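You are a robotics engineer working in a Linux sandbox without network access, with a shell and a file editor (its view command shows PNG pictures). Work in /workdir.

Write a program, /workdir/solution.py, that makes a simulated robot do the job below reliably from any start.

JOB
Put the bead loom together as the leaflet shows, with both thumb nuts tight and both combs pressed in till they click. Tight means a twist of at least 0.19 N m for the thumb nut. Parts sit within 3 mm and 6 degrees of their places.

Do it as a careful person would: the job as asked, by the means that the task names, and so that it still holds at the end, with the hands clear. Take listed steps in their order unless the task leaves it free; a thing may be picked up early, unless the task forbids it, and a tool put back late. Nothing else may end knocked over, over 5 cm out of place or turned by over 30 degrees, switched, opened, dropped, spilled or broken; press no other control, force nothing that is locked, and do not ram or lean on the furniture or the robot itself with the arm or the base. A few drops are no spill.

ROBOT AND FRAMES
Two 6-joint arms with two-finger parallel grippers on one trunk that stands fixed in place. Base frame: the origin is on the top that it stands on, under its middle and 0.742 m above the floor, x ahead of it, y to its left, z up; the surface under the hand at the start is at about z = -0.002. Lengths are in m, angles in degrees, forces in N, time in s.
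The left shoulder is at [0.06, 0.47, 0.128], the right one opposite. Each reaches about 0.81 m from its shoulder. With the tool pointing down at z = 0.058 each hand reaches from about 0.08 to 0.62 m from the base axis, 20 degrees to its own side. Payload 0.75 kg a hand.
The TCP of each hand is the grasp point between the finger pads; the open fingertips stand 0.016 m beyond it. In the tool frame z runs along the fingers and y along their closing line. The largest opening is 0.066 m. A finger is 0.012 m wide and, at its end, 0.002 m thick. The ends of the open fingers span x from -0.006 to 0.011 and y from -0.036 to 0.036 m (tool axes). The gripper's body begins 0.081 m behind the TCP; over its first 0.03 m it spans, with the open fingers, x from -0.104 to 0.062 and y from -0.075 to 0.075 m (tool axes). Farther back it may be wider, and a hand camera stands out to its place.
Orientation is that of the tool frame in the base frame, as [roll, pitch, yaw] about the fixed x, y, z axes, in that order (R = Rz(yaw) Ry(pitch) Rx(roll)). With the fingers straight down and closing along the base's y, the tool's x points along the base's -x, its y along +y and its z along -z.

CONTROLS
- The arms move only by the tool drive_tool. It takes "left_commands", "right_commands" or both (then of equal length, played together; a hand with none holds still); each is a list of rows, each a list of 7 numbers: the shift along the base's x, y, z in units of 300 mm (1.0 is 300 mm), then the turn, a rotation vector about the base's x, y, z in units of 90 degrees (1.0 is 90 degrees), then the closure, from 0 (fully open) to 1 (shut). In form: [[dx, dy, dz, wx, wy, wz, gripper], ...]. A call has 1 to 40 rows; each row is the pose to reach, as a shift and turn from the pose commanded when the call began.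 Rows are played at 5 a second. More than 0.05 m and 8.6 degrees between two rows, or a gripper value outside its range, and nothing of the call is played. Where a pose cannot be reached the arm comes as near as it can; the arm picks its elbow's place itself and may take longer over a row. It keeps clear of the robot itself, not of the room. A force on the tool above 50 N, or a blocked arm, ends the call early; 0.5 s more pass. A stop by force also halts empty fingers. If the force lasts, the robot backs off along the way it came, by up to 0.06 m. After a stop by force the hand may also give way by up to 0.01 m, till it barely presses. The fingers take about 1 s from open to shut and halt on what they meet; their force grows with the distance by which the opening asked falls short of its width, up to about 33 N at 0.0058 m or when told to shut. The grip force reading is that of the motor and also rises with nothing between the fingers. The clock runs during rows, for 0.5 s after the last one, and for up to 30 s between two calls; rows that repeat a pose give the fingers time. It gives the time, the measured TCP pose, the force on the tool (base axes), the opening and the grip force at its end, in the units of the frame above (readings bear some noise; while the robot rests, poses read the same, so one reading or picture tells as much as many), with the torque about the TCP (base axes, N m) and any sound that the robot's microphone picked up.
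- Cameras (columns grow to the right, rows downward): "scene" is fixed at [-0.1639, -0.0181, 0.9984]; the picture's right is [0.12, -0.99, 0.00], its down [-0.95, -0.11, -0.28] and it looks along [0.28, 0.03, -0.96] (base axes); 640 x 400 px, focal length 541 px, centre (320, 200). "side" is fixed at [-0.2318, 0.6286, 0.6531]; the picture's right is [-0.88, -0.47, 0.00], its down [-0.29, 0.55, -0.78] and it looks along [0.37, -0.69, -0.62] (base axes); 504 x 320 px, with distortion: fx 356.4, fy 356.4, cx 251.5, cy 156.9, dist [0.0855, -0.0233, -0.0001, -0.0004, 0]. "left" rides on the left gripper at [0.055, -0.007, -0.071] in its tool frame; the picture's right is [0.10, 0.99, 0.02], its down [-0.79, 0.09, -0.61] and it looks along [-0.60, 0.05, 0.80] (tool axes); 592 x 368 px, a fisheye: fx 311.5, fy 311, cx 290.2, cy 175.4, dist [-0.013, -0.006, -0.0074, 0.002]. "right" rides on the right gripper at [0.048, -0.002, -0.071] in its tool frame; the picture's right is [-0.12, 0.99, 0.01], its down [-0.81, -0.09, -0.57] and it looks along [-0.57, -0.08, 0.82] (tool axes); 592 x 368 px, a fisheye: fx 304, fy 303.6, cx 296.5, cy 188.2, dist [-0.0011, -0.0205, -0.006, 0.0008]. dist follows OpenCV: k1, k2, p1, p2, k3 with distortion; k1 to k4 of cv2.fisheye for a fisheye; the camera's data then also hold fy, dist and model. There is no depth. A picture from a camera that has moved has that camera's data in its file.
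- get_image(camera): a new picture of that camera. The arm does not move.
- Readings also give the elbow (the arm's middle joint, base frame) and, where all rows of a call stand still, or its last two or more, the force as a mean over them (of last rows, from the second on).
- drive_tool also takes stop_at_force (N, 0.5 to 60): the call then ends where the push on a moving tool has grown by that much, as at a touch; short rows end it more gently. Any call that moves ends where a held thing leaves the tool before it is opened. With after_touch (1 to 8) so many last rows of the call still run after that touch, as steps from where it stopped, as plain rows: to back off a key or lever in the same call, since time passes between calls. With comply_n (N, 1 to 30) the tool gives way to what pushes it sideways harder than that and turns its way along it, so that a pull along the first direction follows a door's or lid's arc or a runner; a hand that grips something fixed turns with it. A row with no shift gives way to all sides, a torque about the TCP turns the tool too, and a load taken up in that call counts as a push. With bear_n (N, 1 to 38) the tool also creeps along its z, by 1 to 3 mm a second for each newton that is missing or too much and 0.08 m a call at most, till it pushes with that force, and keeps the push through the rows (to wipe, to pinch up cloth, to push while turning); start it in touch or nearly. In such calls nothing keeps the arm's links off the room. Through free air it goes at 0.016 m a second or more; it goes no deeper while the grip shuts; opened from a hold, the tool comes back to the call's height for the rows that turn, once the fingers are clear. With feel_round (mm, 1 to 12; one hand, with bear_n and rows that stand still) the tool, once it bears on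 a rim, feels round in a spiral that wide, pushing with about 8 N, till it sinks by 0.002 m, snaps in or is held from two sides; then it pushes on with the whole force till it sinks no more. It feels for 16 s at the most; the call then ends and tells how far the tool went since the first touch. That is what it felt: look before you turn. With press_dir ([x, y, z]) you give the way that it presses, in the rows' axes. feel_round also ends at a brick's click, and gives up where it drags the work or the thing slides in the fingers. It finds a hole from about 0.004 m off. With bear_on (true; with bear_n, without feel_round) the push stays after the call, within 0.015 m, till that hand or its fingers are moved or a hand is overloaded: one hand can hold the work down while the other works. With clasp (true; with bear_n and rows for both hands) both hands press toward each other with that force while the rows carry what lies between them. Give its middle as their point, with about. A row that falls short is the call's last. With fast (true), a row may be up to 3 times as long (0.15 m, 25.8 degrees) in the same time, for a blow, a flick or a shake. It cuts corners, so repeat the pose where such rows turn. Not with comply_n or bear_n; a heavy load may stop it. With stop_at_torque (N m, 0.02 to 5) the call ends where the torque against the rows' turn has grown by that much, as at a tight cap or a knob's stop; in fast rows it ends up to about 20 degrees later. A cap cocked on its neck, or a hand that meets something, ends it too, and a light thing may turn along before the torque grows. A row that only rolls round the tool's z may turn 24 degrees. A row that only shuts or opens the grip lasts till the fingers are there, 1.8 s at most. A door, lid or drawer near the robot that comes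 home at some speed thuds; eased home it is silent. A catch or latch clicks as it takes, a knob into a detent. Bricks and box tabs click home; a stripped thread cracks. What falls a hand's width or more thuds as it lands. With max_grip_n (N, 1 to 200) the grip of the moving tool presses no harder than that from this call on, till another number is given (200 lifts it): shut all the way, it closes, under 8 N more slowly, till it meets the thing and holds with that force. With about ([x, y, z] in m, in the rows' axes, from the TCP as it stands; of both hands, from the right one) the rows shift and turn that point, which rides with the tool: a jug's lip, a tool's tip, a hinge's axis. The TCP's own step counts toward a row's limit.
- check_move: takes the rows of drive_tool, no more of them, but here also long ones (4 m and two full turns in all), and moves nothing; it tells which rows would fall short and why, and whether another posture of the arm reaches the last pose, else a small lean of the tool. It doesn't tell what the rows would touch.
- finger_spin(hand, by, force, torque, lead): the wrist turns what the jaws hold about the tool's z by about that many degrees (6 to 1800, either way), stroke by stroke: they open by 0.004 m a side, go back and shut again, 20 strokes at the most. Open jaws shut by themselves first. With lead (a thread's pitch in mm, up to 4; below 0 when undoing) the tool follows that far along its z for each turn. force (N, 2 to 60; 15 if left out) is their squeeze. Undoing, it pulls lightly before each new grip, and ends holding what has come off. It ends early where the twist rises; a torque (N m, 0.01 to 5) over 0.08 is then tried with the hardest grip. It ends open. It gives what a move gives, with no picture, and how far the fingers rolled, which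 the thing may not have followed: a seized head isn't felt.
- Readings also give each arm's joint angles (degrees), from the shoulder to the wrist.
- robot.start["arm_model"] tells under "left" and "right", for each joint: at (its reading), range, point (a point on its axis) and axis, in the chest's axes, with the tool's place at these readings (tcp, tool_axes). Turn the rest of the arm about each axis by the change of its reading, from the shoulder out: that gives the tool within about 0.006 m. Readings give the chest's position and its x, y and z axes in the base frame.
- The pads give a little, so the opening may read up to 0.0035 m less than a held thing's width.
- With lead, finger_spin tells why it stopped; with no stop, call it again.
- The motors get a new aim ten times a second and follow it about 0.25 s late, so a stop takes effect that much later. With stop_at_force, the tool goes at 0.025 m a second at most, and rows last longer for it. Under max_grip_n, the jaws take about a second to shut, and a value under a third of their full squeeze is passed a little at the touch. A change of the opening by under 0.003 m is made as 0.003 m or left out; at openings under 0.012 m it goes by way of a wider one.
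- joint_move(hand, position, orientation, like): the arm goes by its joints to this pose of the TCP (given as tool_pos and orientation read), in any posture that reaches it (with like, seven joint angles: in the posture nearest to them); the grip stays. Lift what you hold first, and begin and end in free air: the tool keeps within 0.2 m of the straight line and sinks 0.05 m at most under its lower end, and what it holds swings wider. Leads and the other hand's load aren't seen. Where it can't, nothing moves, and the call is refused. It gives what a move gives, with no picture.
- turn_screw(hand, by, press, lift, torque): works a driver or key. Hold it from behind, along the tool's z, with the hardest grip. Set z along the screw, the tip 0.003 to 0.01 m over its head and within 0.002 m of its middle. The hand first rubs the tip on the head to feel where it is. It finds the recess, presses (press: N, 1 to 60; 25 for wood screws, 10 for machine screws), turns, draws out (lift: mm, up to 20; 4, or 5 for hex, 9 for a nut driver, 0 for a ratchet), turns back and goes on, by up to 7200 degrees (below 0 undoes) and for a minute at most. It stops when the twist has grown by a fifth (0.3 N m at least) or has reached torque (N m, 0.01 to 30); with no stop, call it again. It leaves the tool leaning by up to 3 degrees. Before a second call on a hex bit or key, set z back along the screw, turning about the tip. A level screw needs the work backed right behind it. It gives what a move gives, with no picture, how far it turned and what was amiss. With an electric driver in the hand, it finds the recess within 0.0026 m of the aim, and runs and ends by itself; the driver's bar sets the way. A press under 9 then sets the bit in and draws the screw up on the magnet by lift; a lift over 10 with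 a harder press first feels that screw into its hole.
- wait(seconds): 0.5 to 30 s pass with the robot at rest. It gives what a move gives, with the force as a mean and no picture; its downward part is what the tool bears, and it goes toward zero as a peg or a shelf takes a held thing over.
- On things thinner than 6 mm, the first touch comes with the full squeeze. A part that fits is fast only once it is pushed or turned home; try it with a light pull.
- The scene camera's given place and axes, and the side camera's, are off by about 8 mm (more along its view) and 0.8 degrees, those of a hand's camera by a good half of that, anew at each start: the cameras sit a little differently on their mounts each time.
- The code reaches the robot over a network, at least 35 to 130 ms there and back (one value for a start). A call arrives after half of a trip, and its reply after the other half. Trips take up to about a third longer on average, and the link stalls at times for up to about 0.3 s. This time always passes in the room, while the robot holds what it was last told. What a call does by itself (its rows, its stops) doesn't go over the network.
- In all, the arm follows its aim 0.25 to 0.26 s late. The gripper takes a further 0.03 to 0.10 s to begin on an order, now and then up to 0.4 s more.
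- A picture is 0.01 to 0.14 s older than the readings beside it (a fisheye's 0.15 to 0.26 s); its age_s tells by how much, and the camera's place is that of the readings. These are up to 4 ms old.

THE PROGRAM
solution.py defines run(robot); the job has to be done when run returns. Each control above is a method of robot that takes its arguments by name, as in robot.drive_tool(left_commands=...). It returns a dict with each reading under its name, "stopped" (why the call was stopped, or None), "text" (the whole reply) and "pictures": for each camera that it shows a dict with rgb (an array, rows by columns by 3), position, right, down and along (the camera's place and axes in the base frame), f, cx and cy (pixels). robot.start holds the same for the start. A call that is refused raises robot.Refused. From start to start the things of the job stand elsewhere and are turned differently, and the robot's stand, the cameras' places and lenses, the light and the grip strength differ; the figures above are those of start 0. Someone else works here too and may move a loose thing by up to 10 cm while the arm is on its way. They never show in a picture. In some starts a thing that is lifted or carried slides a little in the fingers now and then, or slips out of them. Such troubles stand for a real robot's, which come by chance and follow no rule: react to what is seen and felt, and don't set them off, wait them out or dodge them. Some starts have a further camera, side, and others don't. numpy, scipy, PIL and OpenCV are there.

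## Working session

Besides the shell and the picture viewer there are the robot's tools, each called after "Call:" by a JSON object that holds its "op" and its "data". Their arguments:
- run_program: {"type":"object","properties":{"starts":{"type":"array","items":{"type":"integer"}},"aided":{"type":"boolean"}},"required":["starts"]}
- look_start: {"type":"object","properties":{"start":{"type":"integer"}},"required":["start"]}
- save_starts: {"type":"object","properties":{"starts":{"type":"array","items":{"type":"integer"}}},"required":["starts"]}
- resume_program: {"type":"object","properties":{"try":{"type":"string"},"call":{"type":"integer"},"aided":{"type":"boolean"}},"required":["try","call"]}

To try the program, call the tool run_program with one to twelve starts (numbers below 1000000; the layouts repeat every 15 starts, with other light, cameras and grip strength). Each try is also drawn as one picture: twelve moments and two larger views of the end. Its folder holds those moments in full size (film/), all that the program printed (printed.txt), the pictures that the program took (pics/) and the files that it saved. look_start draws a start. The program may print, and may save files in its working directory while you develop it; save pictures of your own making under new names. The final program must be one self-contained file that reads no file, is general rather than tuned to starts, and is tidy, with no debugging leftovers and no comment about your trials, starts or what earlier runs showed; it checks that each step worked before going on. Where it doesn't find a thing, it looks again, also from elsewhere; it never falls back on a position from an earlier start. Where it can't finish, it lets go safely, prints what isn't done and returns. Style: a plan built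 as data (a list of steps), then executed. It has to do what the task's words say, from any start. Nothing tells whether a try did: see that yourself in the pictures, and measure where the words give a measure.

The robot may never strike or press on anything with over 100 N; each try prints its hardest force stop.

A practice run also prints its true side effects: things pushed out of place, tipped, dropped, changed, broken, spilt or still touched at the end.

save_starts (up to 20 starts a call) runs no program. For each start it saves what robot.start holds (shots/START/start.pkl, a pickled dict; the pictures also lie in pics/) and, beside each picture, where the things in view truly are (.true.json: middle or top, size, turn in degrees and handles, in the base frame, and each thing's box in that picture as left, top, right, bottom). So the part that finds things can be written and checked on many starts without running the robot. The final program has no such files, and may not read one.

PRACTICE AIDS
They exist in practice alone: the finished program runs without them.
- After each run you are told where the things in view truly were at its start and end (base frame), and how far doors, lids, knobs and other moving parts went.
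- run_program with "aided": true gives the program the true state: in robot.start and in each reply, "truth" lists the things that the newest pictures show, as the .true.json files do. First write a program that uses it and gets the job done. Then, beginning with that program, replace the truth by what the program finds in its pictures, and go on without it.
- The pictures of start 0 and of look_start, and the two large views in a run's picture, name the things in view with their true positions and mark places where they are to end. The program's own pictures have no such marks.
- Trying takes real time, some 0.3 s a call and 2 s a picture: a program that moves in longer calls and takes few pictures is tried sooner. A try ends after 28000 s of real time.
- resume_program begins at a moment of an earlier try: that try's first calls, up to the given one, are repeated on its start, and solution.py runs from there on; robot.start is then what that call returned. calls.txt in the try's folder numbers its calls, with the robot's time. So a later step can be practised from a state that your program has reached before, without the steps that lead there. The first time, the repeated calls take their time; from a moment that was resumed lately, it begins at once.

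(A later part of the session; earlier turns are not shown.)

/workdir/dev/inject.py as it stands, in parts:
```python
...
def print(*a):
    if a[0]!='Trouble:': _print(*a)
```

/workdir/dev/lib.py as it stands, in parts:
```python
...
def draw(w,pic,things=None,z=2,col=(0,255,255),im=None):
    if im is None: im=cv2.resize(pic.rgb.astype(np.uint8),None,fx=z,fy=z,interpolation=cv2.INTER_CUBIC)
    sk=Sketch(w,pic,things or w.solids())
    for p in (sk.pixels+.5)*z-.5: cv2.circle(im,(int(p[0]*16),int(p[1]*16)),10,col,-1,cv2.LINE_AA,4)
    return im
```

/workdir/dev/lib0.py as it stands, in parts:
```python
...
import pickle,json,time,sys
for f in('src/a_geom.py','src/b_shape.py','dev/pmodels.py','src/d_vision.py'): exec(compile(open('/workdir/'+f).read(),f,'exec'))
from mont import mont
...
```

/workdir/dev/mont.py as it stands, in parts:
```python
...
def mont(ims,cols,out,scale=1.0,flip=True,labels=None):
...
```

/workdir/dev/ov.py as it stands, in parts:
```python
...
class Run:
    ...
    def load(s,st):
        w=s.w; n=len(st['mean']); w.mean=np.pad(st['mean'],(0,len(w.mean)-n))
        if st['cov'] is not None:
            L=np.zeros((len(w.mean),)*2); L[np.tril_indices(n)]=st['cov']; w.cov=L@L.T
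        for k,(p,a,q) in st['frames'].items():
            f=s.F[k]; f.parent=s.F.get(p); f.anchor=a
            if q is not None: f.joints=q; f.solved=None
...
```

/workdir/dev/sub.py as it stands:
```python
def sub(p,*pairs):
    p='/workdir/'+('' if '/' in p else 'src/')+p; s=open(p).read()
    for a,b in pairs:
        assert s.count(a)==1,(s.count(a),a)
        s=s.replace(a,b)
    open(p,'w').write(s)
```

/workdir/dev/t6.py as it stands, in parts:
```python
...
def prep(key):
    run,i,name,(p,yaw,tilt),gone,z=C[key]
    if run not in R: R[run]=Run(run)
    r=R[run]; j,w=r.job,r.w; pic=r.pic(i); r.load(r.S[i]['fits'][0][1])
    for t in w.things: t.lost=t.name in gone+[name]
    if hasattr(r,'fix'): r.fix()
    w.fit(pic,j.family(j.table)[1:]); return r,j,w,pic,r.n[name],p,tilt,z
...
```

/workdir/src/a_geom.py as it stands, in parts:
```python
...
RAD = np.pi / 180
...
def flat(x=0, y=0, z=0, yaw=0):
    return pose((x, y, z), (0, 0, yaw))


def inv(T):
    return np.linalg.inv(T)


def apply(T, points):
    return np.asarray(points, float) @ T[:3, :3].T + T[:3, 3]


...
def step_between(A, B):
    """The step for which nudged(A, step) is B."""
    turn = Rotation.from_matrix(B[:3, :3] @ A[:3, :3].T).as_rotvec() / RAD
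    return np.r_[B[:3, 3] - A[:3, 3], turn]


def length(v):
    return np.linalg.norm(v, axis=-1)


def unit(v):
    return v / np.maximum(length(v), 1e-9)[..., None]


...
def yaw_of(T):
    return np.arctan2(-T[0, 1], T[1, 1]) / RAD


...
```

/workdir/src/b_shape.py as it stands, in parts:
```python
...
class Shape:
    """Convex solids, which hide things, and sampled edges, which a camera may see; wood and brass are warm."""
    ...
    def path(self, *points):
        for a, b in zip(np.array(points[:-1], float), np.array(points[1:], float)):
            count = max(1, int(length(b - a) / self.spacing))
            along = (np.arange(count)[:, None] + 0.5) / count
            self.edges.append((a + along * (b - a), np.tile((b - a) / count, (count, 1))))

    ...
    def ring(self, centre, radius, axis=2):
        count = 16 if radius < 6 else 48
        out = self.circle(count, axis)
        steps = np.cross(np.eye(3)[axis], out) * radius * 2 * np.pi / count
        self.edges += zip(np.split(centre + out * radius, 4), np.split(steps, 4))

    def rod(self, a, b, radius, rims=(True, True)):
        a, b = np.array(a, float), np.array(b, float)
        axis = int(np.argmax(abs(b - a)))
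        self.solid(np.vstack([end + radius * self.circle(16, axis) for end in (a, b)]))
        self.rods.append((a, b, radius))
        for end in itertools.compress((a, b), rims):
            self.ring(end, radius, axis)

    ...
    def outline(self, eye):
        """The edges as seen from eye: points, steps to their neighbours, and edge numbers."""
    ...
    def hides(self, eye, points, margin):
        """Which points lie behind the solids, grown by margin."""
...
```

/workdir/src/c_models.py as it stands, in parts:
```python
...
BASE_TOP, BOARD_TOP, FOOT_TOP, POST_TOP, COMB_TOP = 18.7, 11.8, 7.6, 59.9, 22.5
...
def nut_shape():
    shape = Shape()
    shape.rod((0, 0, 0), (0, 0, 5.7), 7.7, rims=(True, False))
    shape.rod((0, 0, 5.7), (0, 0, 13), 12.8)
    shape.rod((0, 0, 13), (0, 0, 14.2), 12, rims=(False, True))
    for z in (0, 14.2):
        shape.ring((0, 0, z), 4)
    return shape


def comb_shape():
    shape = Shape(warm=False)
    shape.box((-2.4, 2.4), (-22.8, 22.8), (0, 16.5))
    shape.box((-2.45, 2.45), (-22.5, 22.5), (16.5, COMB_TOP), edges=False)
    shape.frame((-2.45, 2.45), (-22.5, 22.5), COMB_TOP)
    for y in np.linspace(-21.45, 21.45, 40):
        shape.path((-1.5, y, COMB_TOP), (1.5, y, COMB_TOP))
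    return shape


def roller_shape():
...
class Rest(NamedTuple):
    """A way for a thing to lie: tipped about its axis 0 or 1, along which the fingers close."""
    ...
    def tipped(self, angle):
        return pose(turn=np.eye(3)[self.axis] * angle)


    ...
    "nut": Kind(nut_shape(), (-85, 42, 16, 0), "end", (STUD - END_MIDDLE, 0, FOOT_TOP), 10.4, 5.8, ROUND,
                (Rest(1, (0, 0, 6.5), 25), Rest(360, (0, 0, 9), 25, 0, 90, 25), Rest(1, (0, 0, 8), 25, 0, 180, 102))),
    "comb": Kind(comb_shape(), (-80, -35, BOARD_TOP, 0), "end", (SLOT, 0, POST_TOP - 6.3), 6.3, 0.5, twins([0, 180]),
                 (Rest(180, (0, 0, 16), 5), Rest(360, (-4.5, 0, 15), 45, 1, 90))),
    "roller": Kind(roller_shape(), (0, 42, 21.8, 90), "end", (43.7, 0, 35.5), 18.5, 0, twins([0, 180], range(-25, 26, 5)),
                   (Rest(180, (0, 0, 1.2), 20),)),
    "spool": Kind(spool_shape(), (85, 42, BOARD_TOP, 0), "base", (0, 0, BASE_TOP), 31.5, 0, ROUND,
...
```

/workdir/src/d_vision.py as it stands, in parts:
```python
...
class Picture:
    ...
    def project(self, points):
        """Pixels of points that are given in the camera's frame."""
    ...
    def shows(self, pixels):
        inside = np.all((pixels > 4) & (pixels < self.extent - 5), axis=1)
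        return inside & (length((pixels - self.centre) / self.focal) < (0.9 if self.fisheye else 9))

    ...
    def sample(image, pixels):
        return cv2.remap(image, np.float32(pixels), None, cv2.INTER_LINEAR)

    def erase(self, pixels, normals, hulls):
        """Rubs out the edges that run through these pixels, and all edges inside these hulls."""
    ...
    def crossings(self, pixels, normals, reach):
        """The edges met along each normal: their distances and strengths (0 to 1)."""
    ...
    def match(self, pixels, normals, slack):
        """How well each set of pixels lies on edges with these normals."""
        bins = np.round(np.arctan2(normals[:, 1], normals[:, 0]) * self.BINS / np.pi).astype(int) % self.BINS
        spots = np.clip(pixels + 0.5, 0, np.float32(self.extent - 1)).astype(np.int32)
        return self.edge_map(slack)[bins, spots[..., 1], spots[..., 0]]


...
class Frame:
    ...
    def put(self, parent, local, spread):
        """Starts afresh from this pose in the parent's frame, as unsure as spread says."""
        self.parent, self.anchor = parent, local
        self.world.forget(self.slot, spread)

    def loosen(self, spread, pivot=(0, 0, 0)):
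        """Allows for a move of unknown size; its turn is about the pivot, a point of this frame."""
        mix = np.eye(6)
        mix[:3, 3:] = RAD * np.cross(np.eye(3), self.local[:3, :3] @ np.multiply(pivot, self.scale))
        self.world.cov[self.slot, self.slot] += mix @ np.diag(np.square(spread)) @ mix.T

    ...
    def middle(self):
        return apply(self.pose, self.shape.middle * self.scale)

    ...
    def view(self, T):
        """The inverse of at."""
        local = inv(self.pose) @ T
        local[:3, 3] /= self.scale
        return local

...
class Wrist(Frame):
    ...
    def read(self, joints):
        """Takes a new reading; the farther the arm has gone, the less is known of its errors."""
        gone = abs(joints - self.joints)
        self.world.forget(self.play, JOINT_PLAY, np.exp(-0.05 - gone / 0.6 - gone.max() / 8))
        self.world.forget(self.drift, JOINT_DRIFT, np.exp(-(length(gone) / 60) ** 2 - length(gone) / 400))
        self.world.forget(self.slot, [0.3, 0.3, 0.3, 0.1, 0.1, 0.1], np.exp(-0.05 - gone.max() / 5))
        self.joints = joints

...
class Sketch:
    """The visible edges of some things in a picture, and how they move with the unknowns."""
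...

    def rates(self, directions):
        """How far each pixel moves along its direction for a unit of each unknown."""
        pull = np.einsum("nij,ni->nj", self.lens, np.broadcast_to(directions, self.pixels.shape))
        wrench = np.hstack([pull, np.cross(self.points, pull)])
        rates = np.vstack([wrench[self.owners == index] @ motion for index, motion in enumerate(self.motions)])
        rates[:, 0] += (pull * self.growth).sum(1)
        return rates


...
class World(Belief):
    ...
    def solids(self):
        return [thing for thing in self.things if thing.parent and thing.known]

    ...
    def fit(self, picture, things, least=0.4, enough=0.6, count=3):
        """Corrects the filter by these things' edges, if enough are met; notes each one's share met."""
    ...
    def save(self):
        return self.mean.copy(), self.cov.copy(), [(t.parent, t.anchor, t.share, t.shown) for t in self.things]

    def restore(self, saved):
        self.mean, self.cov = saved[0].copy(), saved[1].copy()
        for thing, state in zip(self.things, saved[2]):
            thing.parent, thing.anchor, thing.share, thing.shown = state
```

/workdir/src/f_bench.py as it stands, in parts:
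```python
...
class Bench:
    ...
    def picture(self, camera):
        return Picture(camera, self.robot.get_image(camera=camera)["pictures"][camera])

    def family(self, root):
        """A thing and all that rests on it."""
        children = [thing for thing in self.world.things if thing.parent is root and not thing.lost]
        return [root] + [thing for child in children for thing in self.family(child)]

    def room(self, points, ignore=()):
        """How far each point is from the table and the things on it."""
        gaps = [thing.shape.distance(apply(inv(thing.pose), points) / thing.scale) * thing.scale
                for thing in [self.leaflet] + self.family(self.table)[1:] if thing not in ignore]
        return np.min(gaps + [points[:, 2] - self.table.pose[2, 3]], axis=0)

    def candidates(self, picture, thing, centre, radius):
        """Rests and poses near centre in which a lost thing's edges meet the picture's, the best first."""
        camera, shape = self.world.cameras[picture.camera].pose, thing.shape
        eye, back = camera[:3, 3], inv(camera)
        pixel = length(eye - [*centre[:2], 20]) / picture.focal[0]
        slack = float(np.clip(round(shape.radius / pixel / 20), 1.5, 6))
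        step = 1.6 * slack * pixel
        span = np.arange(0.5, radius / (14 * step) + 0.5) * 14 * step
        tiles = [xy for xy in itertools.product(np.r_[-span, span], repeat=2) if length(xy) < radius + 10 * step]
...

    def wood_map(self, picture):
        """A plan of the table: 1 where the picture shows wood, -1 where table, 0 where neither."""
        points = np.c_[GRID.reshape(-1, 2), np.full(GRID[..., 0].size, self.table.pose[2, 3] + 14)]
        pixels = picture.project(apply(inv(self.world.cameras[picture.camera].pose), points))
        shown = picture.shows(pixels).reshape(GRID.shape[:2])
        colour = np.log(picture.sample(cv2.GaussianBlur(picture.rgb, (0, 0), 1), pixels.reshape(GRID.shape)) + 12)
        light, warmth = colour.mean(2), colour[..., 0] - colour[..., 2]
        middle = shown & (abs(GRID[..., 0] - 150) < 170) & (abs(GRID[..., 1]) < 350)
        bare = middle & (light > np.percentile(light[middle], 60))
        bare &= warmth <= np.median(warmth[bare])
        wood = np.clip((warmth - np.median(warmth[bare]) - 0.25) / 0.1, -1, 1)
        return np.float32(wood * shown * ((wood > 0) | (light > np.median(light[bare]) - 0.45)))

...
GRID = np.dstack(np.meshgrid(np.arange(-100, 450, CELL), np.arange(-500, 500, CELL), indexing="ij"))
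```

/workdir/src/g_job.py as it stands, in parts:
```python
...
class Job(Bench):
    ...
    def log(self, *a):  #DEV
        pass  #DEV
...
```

View /tmp/m.jpg

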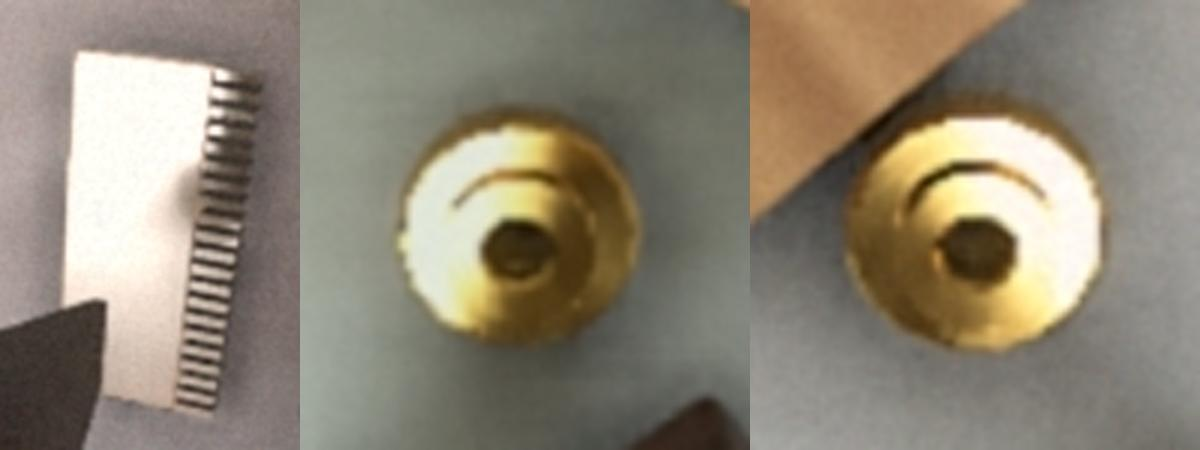

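```bash
cd /workdir/dev && python3 - <<'E'
from sub import sub
sub('c_models.py',("""        shape.path((-1.5, y, COMB_TOP), (1.5, y, COMB_TOP))
""","""        shape.path((-1.5, y, COMB_TOP), (1.5, y, COMB_TOP))
    for x, y in itertools.product((-2.45, 2.45), np.linspace(-21.45, 21.45, 14)):
        shape.path((x, y, 18), (x, y, 21))
"""),
("""(Rest(1, (0, 0, 6.5), 25), Rest(360, (0, 0, 9), 25, 0, 90, 25), Rest(1, (0, 0, 8), 25, 0, 180, 102))),""",
"""(Rest(1, (0, 0, 6.5), 25), Rest(360, (0, 0, 9), 25, 0, 49, 10), Rest(360, (0, 0, 9), 25, 0, 90, 15),
                 Rest(1, (0, 0, 8), 25, 0, 180, 102))),"""),
("""(Rest(180, (0, 0, 16), 5), Rest(360, (-4.5, 0, 15), 45, 1, 90))),""",
"""(Rest(180, (0, 0, 16), 5), *(Rest(360, (-4.5, 0, 15), 45, 1, angle) for angle in (68, 90, 112)))),"""),
("""(Rest(180, (0, 0, 1.2), 20),)),""","""(Rest(180, (0, 0, 1.2), 20), *(Rest(360, (0, 0, 1.2), 20, 0, angle, 5) for angle in (20, 40, 62)))),"""))
sub('d_vision.py',("""    def rates(self, directions):
""","""    def support(self, picture):
        \"\"\"The share of the edges that the picture shows, in the direction in which it is least.\"\"\"
        offsets, strengths = picture.crossings(self.pixels, self.normals, 3)
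        met = (strengths * np.exp(-0.5 * offsets ** 2)).max(1)
        shown, found = (self.normals.T * weights @ self.normals for weights in (self.weights, self.weights * met))
        return np.linalg.eigvals(inv(shown + 5 * np.eye(2)) @ found).real.min()

    def rates(self, directions):
"""))
s=open('/workdir/src/f_bench.py').read()
a=s.index("    def candidates("); b=s.index("    def wood_map(")
s=s[:a]+'''    def patches(self, picture, centre, radius, step):
        """Patches of spots in view near centre on which a thing could lie, between the trunk and the leaflet."""
        back, span = inv(self.world.cameras[picture.camera].pose), np.arange(7 * step, radius + 7 * step, 14 * step)
        for shift in itertools.product(np.r_[-span, span], repeat=2):
            spots = np.c_[centre[:2] + shift + step * (np.argwhere(np.ones((14, 14))) - 6.5), np.full(196, 110)]
            spots = spots[(length((spots - centre)[:, :2]) < radius) & (spots[:, 0] > -40) & (abs(spots[:, 1]) < 390)
                          & (apply(inv(self.leaflet.pose), spots)[:, 0] < -5)]
            for _ in range(20):
                spots[:, 2] -= self.room(spots)
            spots = spots[picture.shows(picture.project(apply(back, spots)))]
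            if len(spots):
                yield spots

    def odd_colours(self, picture, shape, blur):
        """For each pixel, how far its colour speaks against a shape. Glare and the table are not warm."""
        colours = cv2.GaussianBlur(picture.rgb, (0, 0), blur)
        tint = np.log(colours + 12) @ np.float32([1, 0, -1])
        table = np.c_[GRID[45:150:4, 50:350:4].reshape(-1, 2), np.zeros(27 * 75)]
        table = picture.project(apply(inv(self.world.cameras[picture.camera].pose), table))
        grey = float(np.percentile(picture.sample(tint, table[None, picture.shows(table)]), 30))
        odd = abs(np.clip((tint - grey - 0.2) / 0.15, 0, 1) - shape.warm)
        return 0.3 * odd * np.clip((235 - colours[..., 1]) / 30, 1 - shape.warm, 1)

    def candidates(self, picture, thing, centre, radius):
        """For each rest, the poses near centre in which a lost thing's edges meet the picture's best."""
        camera, shape = self.world.cameras[picture.camera].pose, thing.shape
        eye, back = camera[:3, 3], inv(camera)
        pixel = length(eye - [*centre[:2], 20]) / picture.focal[0]
        slack = float(np.clip(round(shape.radius / pixel / 20), 1.5, 6))
        step = 1.6 * slack * pixel
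        odd, patches = self.odd_colours(picture, shape, 2 / pixel), list(self.patches(picture, centre, radius, step))
        for rest in thing.rests:
            lying, found, best = shape.lying(rest.tipped(rest.angle)), [], []
            for spots, yaw in itertools.product(patches, np.arange(0, rest.period, 1.4 * step / shape.radius / RAD)):
                T = flat(yaw=yaw - 0.5 * rest.period + yaw_of(thing.pose)) @ lying
                seen_from = apply(inv(T), (eye - spots.mean(0)) / thing.scale)
                points, steps, _ = shape.outline(seen_from)
                weights = np.cumsum(length(np.cross(steps, unit(seen_from - points))))
                some = np.searchsorted(weights, np.linspace(0, weights[-1], 130, endpoint=False))
                some = some[~shape.hides(seen_from, points[some], -0.15)]
                arms, tips = (apply(T, p[some]) * thing.scale for p in (points, points + 0.1 * steps))
                near, far = (picture.project(apply(back, spots.mean(0) + p)) for p in (arms, tips))
                normals = unit((far - near)[:, ::-1] * [1, -1])
                rarity = (normals @ inv(normals.T @ normals + 2 * np.eye(2)) * normals).sum(1)
                pixels = picture.project(apply(back, (spots[:, None] + arms).reshape(-1, 3))).reshape(len(spots), -1, 2)
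                doubts = picture.sample(odd, 0.5 * (pixels + pixels.mean(1, keepdims=True))[:, ::4]).mean(1)
                scores = picture.match(pixels, normals, slack) @ rarity / rarity.sum() - doubts
                T[:3, 3] = T[:3, 3] * thing.scale + spots[scores.argmax()]
                found.append((scores.max(), T, doubts[scores.argmax()]))
            for _, T, doubt in sorted(found, key=lambda entry: -entry[0])[:100]:
                apart = [length(step_between(T, other) * np.repeat([1, 0.3], 3)) > 2 + radius / 8 for other in best]
                if all(apart) and len(best) < 16 / len(thing.rests):
                    best.append(T)
                    yield rest, T, doubt

    def search(self, picture, thing, centre, radius):
        """Fits a lost thing to its candidates; gives merit, middle, rest and state of the filter, the best first."""
        world, before, results = self.world, self.world.save(), []
        known, back = Sketch(world, picture, world.solids()), inv(world.cameras[picture.camera].pose)
        small = [other for other in world.solids() if other.shape.radius < 50]
        picture.erase(known.pixels, known.normals, [
            picture.project(apply(back @ other.pose, np.vstack(other.shape.corners) * other.scale)) for other in small])
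        tumbles = thing is not self.base
        for rest, T, doubt in list(self.candidates(picture, thing, centre, radius)):
            thing.put(self.table, self.table.view(T), np.zeros(6))
            thing.loosen([2, 2, 1.5, 4, 4, 4] if tumbles else [6, 6, 0, 0, 0, 3], thing.shape.middle)
            thing.lost = False
            merit = world.fit(picture, self.family(thing), least=0.2, count=2)
            sketch = Sketch(world, picture, self.family(thing))
            thing.lost = True
            if merit > 0.2:
                points = apply(thing.pose, thing.points)
                unlikely = (self.room(points) < -3) + 0.5 * tumbles * ~picture.shows(picture.project(apply(back, points)))
                doubt += 0.5 * unlikely.mean() + 0.6 / np.sqrt(sketch.weights.sum() + 5)
                results.append(((merit + sketch.support(picture)) / 2 - doubt, thing.middle, rest, world.save()))
                self.parts_of = getattr(self, "parts_of", {}); self.parts_of[results[-1][0]] = (merit, sketch.support(picture), doubt)  #DEV
            world.restore(before)
        return sorted(results, key=lambda result: -result[0])

'''+s[b:]
open('/workdir/src/f_bench.py','w').write(s)
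E
python3 t6.py "20/24,73,94,98,99 22/26,32,65,66 23/19 25/31,33,39 26/33,34,69,71,102,103,127,128,147 25/99,100"
```

```text
20/24 rnut t180 r170: 0.27 d5 a49 (0.46 0.52 0.23) | 0.25 d12 a90 | 0.24 d103 a90 45s
20/73 rcomb t112 r170: 0.28 d6 a112 (0.47 0.43 0.17) | 0.17 d11 a90 36s
20/94 rcomb t112 r25: 0.41 d6 a112 (0.50 0.46 0.07) | 0.34 d7 a112 | 0.30 d7 a68 4s
20/98 lcomb t90 r170: 0.45 d5 a112 (0.48 0.55 0.06) | 0.43 d6 a90 | 0.40 d5 a68 47s
20/99 lcomb t90 r25: 0.56 d7 a90 (0.60 0.62 0.05) | 0.55 d12 a0 | 0.51 d6 a112 5s
22/26 rnut t180 r170: 0.26 d4 a49 (0.45 0.57 0.25) | 0.22 d73 a90 | 0.21 d76 a0 43s
22/32 rnut t180 r25: 0.34 d4 a49 (0.41 0.46 0.10) | 0.29 d6 a180 | 0.26 d8 a90 7s
22/65 lnut t180 r170: 0.47 d7 a0 (0.56 0.62 0.12) | 0.46 d5 a49 | 0.46 d5 a180 36s
22/66 lnut t180 r25: 0.37 d6 a180 (0.58 0.66 0.25) | 0.33 d5 a49 | 0.33 d8 a90 8s
23/19 rnut t0 r170: 0.51 d4 a0 (0.58 0.66 0.10) | 0.49 d3 a49 | 0.28 d2 a90 40s
25/31 lnut t0 r170: 0.51 d2 a0 (0.62 0.63 0.11) | 0.37 d2 a180 | 0.31 d1 a49 30s
25/33 lnut t0 r25: 0.46 d1 a180 (0.50 0.54 0.07) | 0.36 d2 a49 | 0.34 d7 a90 7s
25/39 lnut t0 r25: 0.45 d2 a0 (0.48 0.54 0.06) | 0.37 d2 a180 | 0.36 d4 a49 7s
26/33 rnut t49 r170: 0.53 d1 a49 (0.61 0.60 0.08) | 0.47 d4 a90 | 0.37 d5 a0 39s
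26/34 rnut t49 r25: 0.54 d1 a49 (0.65 0.57 0.07) | 0.42 d2 a90 | 0.32 d8 a180 6s
26/69 lnut t0 r170: 0.48 d3 a0 (0.54 0.62 0.10) | 0.43 d12 a49 | 0.32 d5 a49 41s
26/71 lnut t0 r25: 0.44 d4 a0 (0.47 0.54 0.06) | 0.38 d4 a49 | 0.35 d3 a180 6s
26/102 lcomb t90 r170: 0.51 d3 a112 (0.53 0.61 0.06) | 0.41 d4 a90 | 0.40 d5 a68 44s
26/103 lcomb t90 r25: 0.50 d14 a0 | 0.41 d3 a68 (0.48 0.52 0.09) | 0.38 d5 a112 9s
26/127 rroller t34 r170: 0.46 d4 a0 (0.65 0.69 0.21) | 0.35 d7 a20 | 0.35 d79 a62 55s
26/128 rroller t34 r25: 0.49 d5 a0 (0.65 0.68 0.18) | 0.37 d4 a20 | 0.22 d22 a62 5s
26/147 lroller t18 r170: 0.30 d106 a0 | 0.25 d100 a20 | 0.22 d19 a62 43s
25/99 lroller t62 r170: 0.63 d3 a0 (0.71 0.71 0.08) | 0.55 d3 a20 | 0.33 d10 a40 52s
25/100 lroller t62 r25: 0.62 d3 a0 (0.70 0.68 0.07) | 0.57 d3 a20 | 0.32 d21 a62 5s
```

View /tmp/m.jpg

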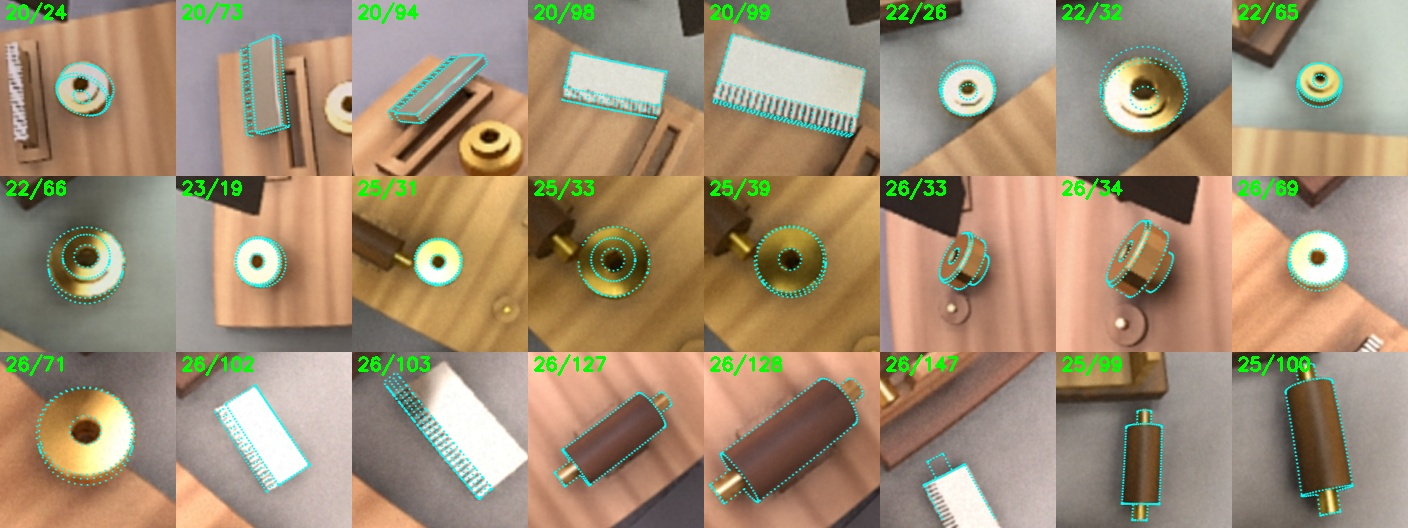

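```bash
cd /workdir/dev && cat > t8.py <<'E'
from t6 import *
import multiprocessing as mp
def nut(R=12.8,Rt=12,Ru=12.8,rh=7.7,h=4,hb=4,z1=5.7,c=0.01,z2=13):
    s=Shape(); s.rod((0,0,0),(0,0,z1),rh,rims=(True,False))
    if c>.1: s.rod((0,0,z1),(0,0,z1+c),Ru,rims=(True,False))
    s.rod((0,0,z1+c),(0,0,z2),R); s.rod((0,0,z2),(0,0,14.2),Rt,rims=(False,True)); s.ring((0,0,0),hb); s.ring((0,0,14.2),h); return s
def seed(key):
    r,j,w,pic,t,p,tilt,z=prep(key); t.rests=[x for x in t.kind.rests if abs(x.angle-tilt)<5]
    res=j.search(r.pic(key[1]),t,p,25); w.restore(res[0][3]); T=t.pose; return T
keys=[('22',32),('22',66),('22',34),('22',65),('20',24),('20',31),('26',34),('26',40),('26',71),('26',76),('25',39),('23',19)]
keys=[k for k in keys if k!=('20',31)]
def score(a,show=False):
    out=[]; ims=[]
    for key,(r,j,w,pic,t,st),T in zip(keys,P,S):
        r.load(r.S[key[1]]['fits'][0][1]); w.restore(st); t.shape=nut(**a); t.lost=False; t.put(j.table,j.table.view(T),np.zeros(6)); t.loosen([1,1,3,3,3,3],t.shape.middle)
        out.append(w.fit(pic,[t],least=.1,enough=.9,count=4))
        if show:
            u,v=(6*pic.project(apply(inv(w.cameras[pic.camera].pose),t.middle[None]))[0]).astype(int); ims.append(np.pad(draw(w,pic,[t],6),((200,200),(200,200),(0,0)))[v+20:v+380,u+20:u+380])
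    if show: mont(ims[:10],5,'/tmp/m.jpg',.9)
    return np.array(out)
S=mp.Pool(2).map(seed,keys); P=[]
for k in keys:
    r,j,w,pic,t,*_=prep(k); P.append((r,j,w,pic,t,w.save()))
A=eval(sys.argv[1])
for a,s in zip(A,mp.Pool(2).map(score,A)): print(a,f'{s.mean():.3f}',s)
score(A[-1],True)
E
python3 t8.py "[{},dict(h=3.2,hb=3.2),dict(R=12.4,Rt=11.5),dict(c=1.2,Ru=12),dict(rh=7),dict(R=12.4,Rt=11.5,c=1,Ru=11.5,h=3.2,hb=3.2,rh=7)]"
```

```text
{} 0.558 [0.51 0.6  0.54 0.55 0.58 0.65 0.64 0.48 0.49 0.52 0.58]
{'h': 3.2, 'hb': 3.2} 0.549 [0.46 0.56 0.47 0.59 0.57 0.65 0.64 0.48 0.48 0.55 0.6 ]
{'R': 12.4, 'Rt': 11.5} 0.550 [0.54 0.59 0.57 0.56 0.61 0.65 0.63 0.42 0.45 0.49 0.53]
{'c': 1.2, 'Ru': 12} 0.537 [0.51 0.58 0.51 0.58 0.59 0.55 0.53 0.47 0.48 0.52 0.58]
{'rh': 7} 0.526 [0.42 0.53 0.48 0.53 0.52 0.61 0.61 0.48 0.49 0.52 0.58]
{'R': 12.4, 'Rt': 11.5, 'c': 1, 'Ru': 11.5, 'h': 3.2, 'hb': 3.2, 'rh': 7} 0.494 [0.44 0.49 0.39 0.57 0.51 0.53 0.51 0.45 0.46 0.52 0.57]
```

View /tmp/m.jpg

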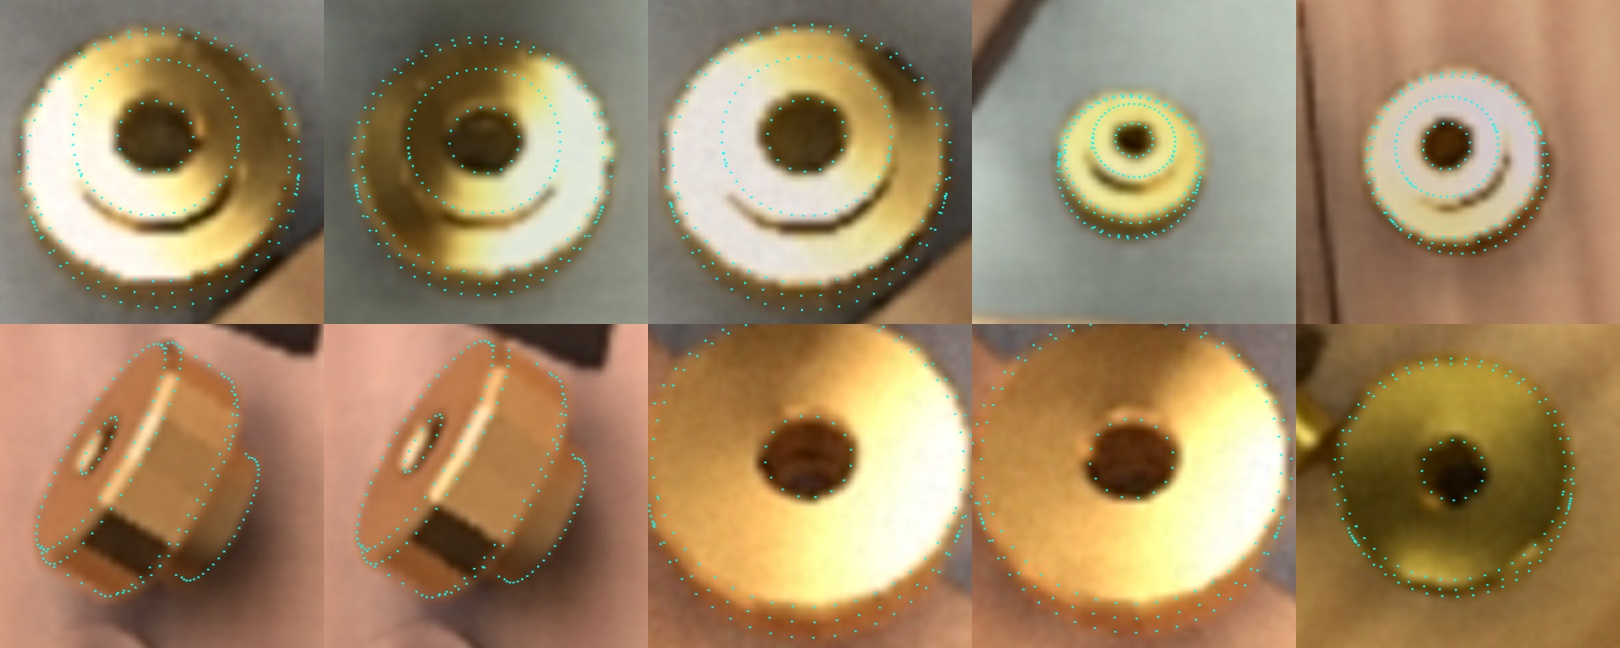

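```bash
cd /workdir/dev && python3 - <<'E'
from sub import sub
sub('c_models.py',("shape.rod((0, 0, 0), (0, 0, 5.7), 7.7, rims=(True, False))","shape.rod((0, 0, 0), (0, 0, 5.7), 7.7)"),
("""*(Rest(360, (0, 0, 1.2), 20, 0, angle, 5) for angle in (20, 40, 62)))),""","""Rest(360, (0, 0, 1.2), 20, 0, 18))),"""))
sub('d_vision.py',('''        """The share of the edges that the picture shows, in the direction in which it is least."""
''','''        """The share of the edges that the picture shows, in the direction in which it is least, and their length."""
'''),
("""        return np.linalg.eigvals(inv(shown + 5 * np.eye(2)) @ found).real.min()
""","""        share = np.linalg.eigvals(inv(shown + 5 * np.eye(2)) @ found).real.min()
        return share, 1 + 4 * len(np.unique(self.pixels[met > 0.5] // 4, axis=0))
"""))
sub('f_bench.py',("[2, 2, 1.5, 4, 4, 4]","[2, 2, 3, 4, 4, 4]"),("least=0.2, count=2)","least=0.2, enough=0.7)"),("< -3) + 0.5","< -5) + 0.5"),
("""                doubt += 0.5 * unlikely.mean() + 0.6 / np.sqrt(sketch.weights.sum() + 5)
                results.append(((merit + sketch.support(picture)) / 2 - doubt, thing.middle, rest, world.save()))
""","""                share, met = sketch.support(picture)
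                girth = 2 * np.pi * thing.shape.radius * picture.focal[0] / length(apply(back, thing.middle))
                merit = (merit + share) / 2 + 0.2 * np.log(0.6 * met / girth) - doubt - 0.5 * unlikely.mean()
                results.append((merit, thing.middle, rest, world.save()))
"""),("(merit, sketch.support(picture), doubt)","(world.report[0], share, met / girth, doubt, unlikely.mean() / 2)"))
E
python3 t6.py "20/24,73,94,99 22/26,32,34,66 25/33,39 26/34,71,76,103,128 20/118,6,26,28,33,79,80,82,93 22/27,72,110,111,13 25/36 23/85"
```

```text
20/24 rnut t180 r170: 0.33 d9 a49 (0.44 0.50 1.51 0.12 0.00) | 0.33 d11 a0 | 0.31 d12 a180 43s
20/73 rcomb t112 r170: 0.27 d6 a112 (0.47 0.44 1.17 0.11 0.00) | 0.20 d10 a90 36s
20/94 rcomb t112 r25: 0.42 d6 a112 (0.50 0.46 1.26 0.00 0.00) | 0.35 d7 a112 | 0.28 d9 a90 5s
20/99 lcomb t90 r25: 0.58 d7 a90 (0.61 0.61 1.43 0.00 0.00) | 0.55 d10 a0 | 0.53 d8 a68 5s
22/26 rnut t180 r170: 0.24 d6 a49 (0.47 0.57 1.20 0.18 0.04) | 0.18 d185 a90 | 0.16 d137 a90 41s
22/32 rnut t180 r25: 0.45 d5 a180 (0.51 0.59 1.73 0.11 0.00) | 0.31 d6 a49 | 0.27 d8 a0 7s
22/34 rnut t180 r25: 0.41 d7 a180 (0.52 0.61 1.92 0.18 0.00) | 0.19 d9 a90 | 0.18 d8 a0 7s
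22/66 lnut t180 r25: 0.53 d7 a180 (0.58 0.65 1.92 0.11 0.00) | 0.37 d6 a49 | 0.34 d9 a0 8s
25/33 lnut t0 r25: 0.47 d3 a180 (0.49 0.52 1.39 0.00 0.00) | 0.42 d3 a49 | 0.39 d4 a0 7s
25/39 lnut t0 r25: 0.48 d3 a0 (0.48 0.56 1.38 0.00 0.00) | 0.37 d4 a49 | 0.36 d2 a180 7s
26/34 rnut t49 r25: 0.62 d1 a49 (0.65 0.57 1.73 0.00 0.00) | 0.43 d3 a90 | 0.41 d7 a180 6s
26/71 lnut t0 r25: 0.47 d4 a0 (0.48 0.54 1.43 0.01 0.00) | 0.36 d4 a49 | 0.29 d3 a180 6s
26/76 lnut t0 r25: 0.49 d4 a0 (0.48 0.53 1.63 0.01 0.00) | 0.38 d5 a49 | 0.32 d4 a180 8s
26/103 lcomb t90 r25: 0.53 d6 a90 (0.52 0.58 1.50 0.00 0.00) | 0.51 d14 a0 | 0.42 d5 a68 9s
26/128 rroller t34 r25: 0.46 d5 a0 (0.65 0.69 1.03 0.12 0.00) | 0.43 d5 a18 | 0.06 d5 a0 5s
20/118 rspool t90 r25: 0.76 d6 a90 (0.80 0.80 1.38 0.00 0.00) | 0.18 d7 a90 | 0.08 d4 a0 3s
20/6 rend t5 r170: 0.69 d6 a0 (0.59 0.75 1.90 0.00 0.00) | 0.28 d17 a90 | 0.15 d56 a0 25s
20/26 rnut t180 r25: 0.66 d7 a180 (0.60 0.63 2.14 0.00 0.00) | 0.51 d8 a49 | 0.47 d13 a180 6s
20/28 rnut t180 r25: 0.17 d13 a180 (0.41 0.40 0.56 0.01 0.00) | 0.07 d16 a90 | 0.07 d15 a49 6s
20/33 rnut t180 r25 OUT:  0s
20/79 rcomb t112 r25 OUT:  0s
20/80 rcomb t112 r25 OUT:  0s
20/82 rcomb t112 r25: -0.18 d31 a68 | -0.51 d22 a90 2s
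20/93 rcomb t112 r25 OUT:  0s
22/27 rnut t180 r25 OUT:  1s
22/72 lnut t180 r25 OUT:  1s
22/110 lcomb t90 r25 OUT:  0s
22/111 lcomb t90 r25 OUT:  0s
22/13 lend t11 r25: 0.67 d5 a0 (0.58 0.73 1.83 0.00 0.00) | 0.25 d17 a0 | 0.20 d16 a-90 12s
25/36 lnut t0 r25 OUT:  0s
23/85 rspool t90 r25: 0.67 d6 a90 (0.69 0.71 1.48 0.00 0.00) | 0.18 d13 a90 | 0.17 d17 a0 6s
```

```bash
cd /workdir && diff -rq src old/src15; cat dev/sub.py; cd dev; cat > t9.py <<'E'
# false-positive check: near search at the picture's aim point when the part is not there
from t6 import *
import multiprocessing as mp
def f(a):
    key,spot=a
    r,j,w,pic,t,p,tilt,z=prep(key); res=j.search(pic,t,np.array(spot,float),25)
    return f"{key[0]}/{key[1]} {t.name} "+' '.join(f"{m:.2f}a{rest.angle}" for m,_,rest,_ in res[:2])
A=[(('20',28),(80,-348,20)),(('20',33),(143,183,21)),(('22',27),(186,-4,26)),(('22',72),(86,-82,25)),(('25',36),(178,89,23)),(('20',79),(-35,5,0)),(('20',82),(39,-365,9)),(('20',85),(-13,-375,0)),(('20',93),(-29,40,0)),(('22',110),(14,-46,0)),(('22',111),(32,-60,0)),(('20',89),(114,-390,0))]
print('\n'.join(mp.Pool(2).map(f,A)))
E
python3 t9.py
```

```text
Files src/c_models.py and old/src15/c_models.py differ
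Files src/d_vision.py and old/src15/d_vision.py differ
Files src/f_bench.py and old/src15/f_bench.py differ
def sub(p,*pairs):
    p='/workdir/'+('' if '/' in p else 'src/')+p; s=open(p).read()
    for a,b in pairs:
        assert s.count(a)==1,(s.count(a),a)
        s=s.replace(a,b)
    open(p,'w').write(s)
20/28 right nut 0.11a49 0.11a49
20/33 right nut 0.12a90 0.10a90
22/27 right nut 0.07a90 0.04a90
22/72 left nut -0.10a180 -0.14a180
25/36 left nut 0.09a90 0.08a90
20/79 right comb 0.23a90 0.21a90
20/82 right comb 0.11a0 0.05a0
20/85 right comb -0.00a90 -0.00a112
20/93 right comb 0.21a90 0.21a90
22/110 left comb 0.22a0 0.18a90
22/111 left comb 0.10a68 0.09a90
20/89 right comb 0.06a112 0.03a0
```

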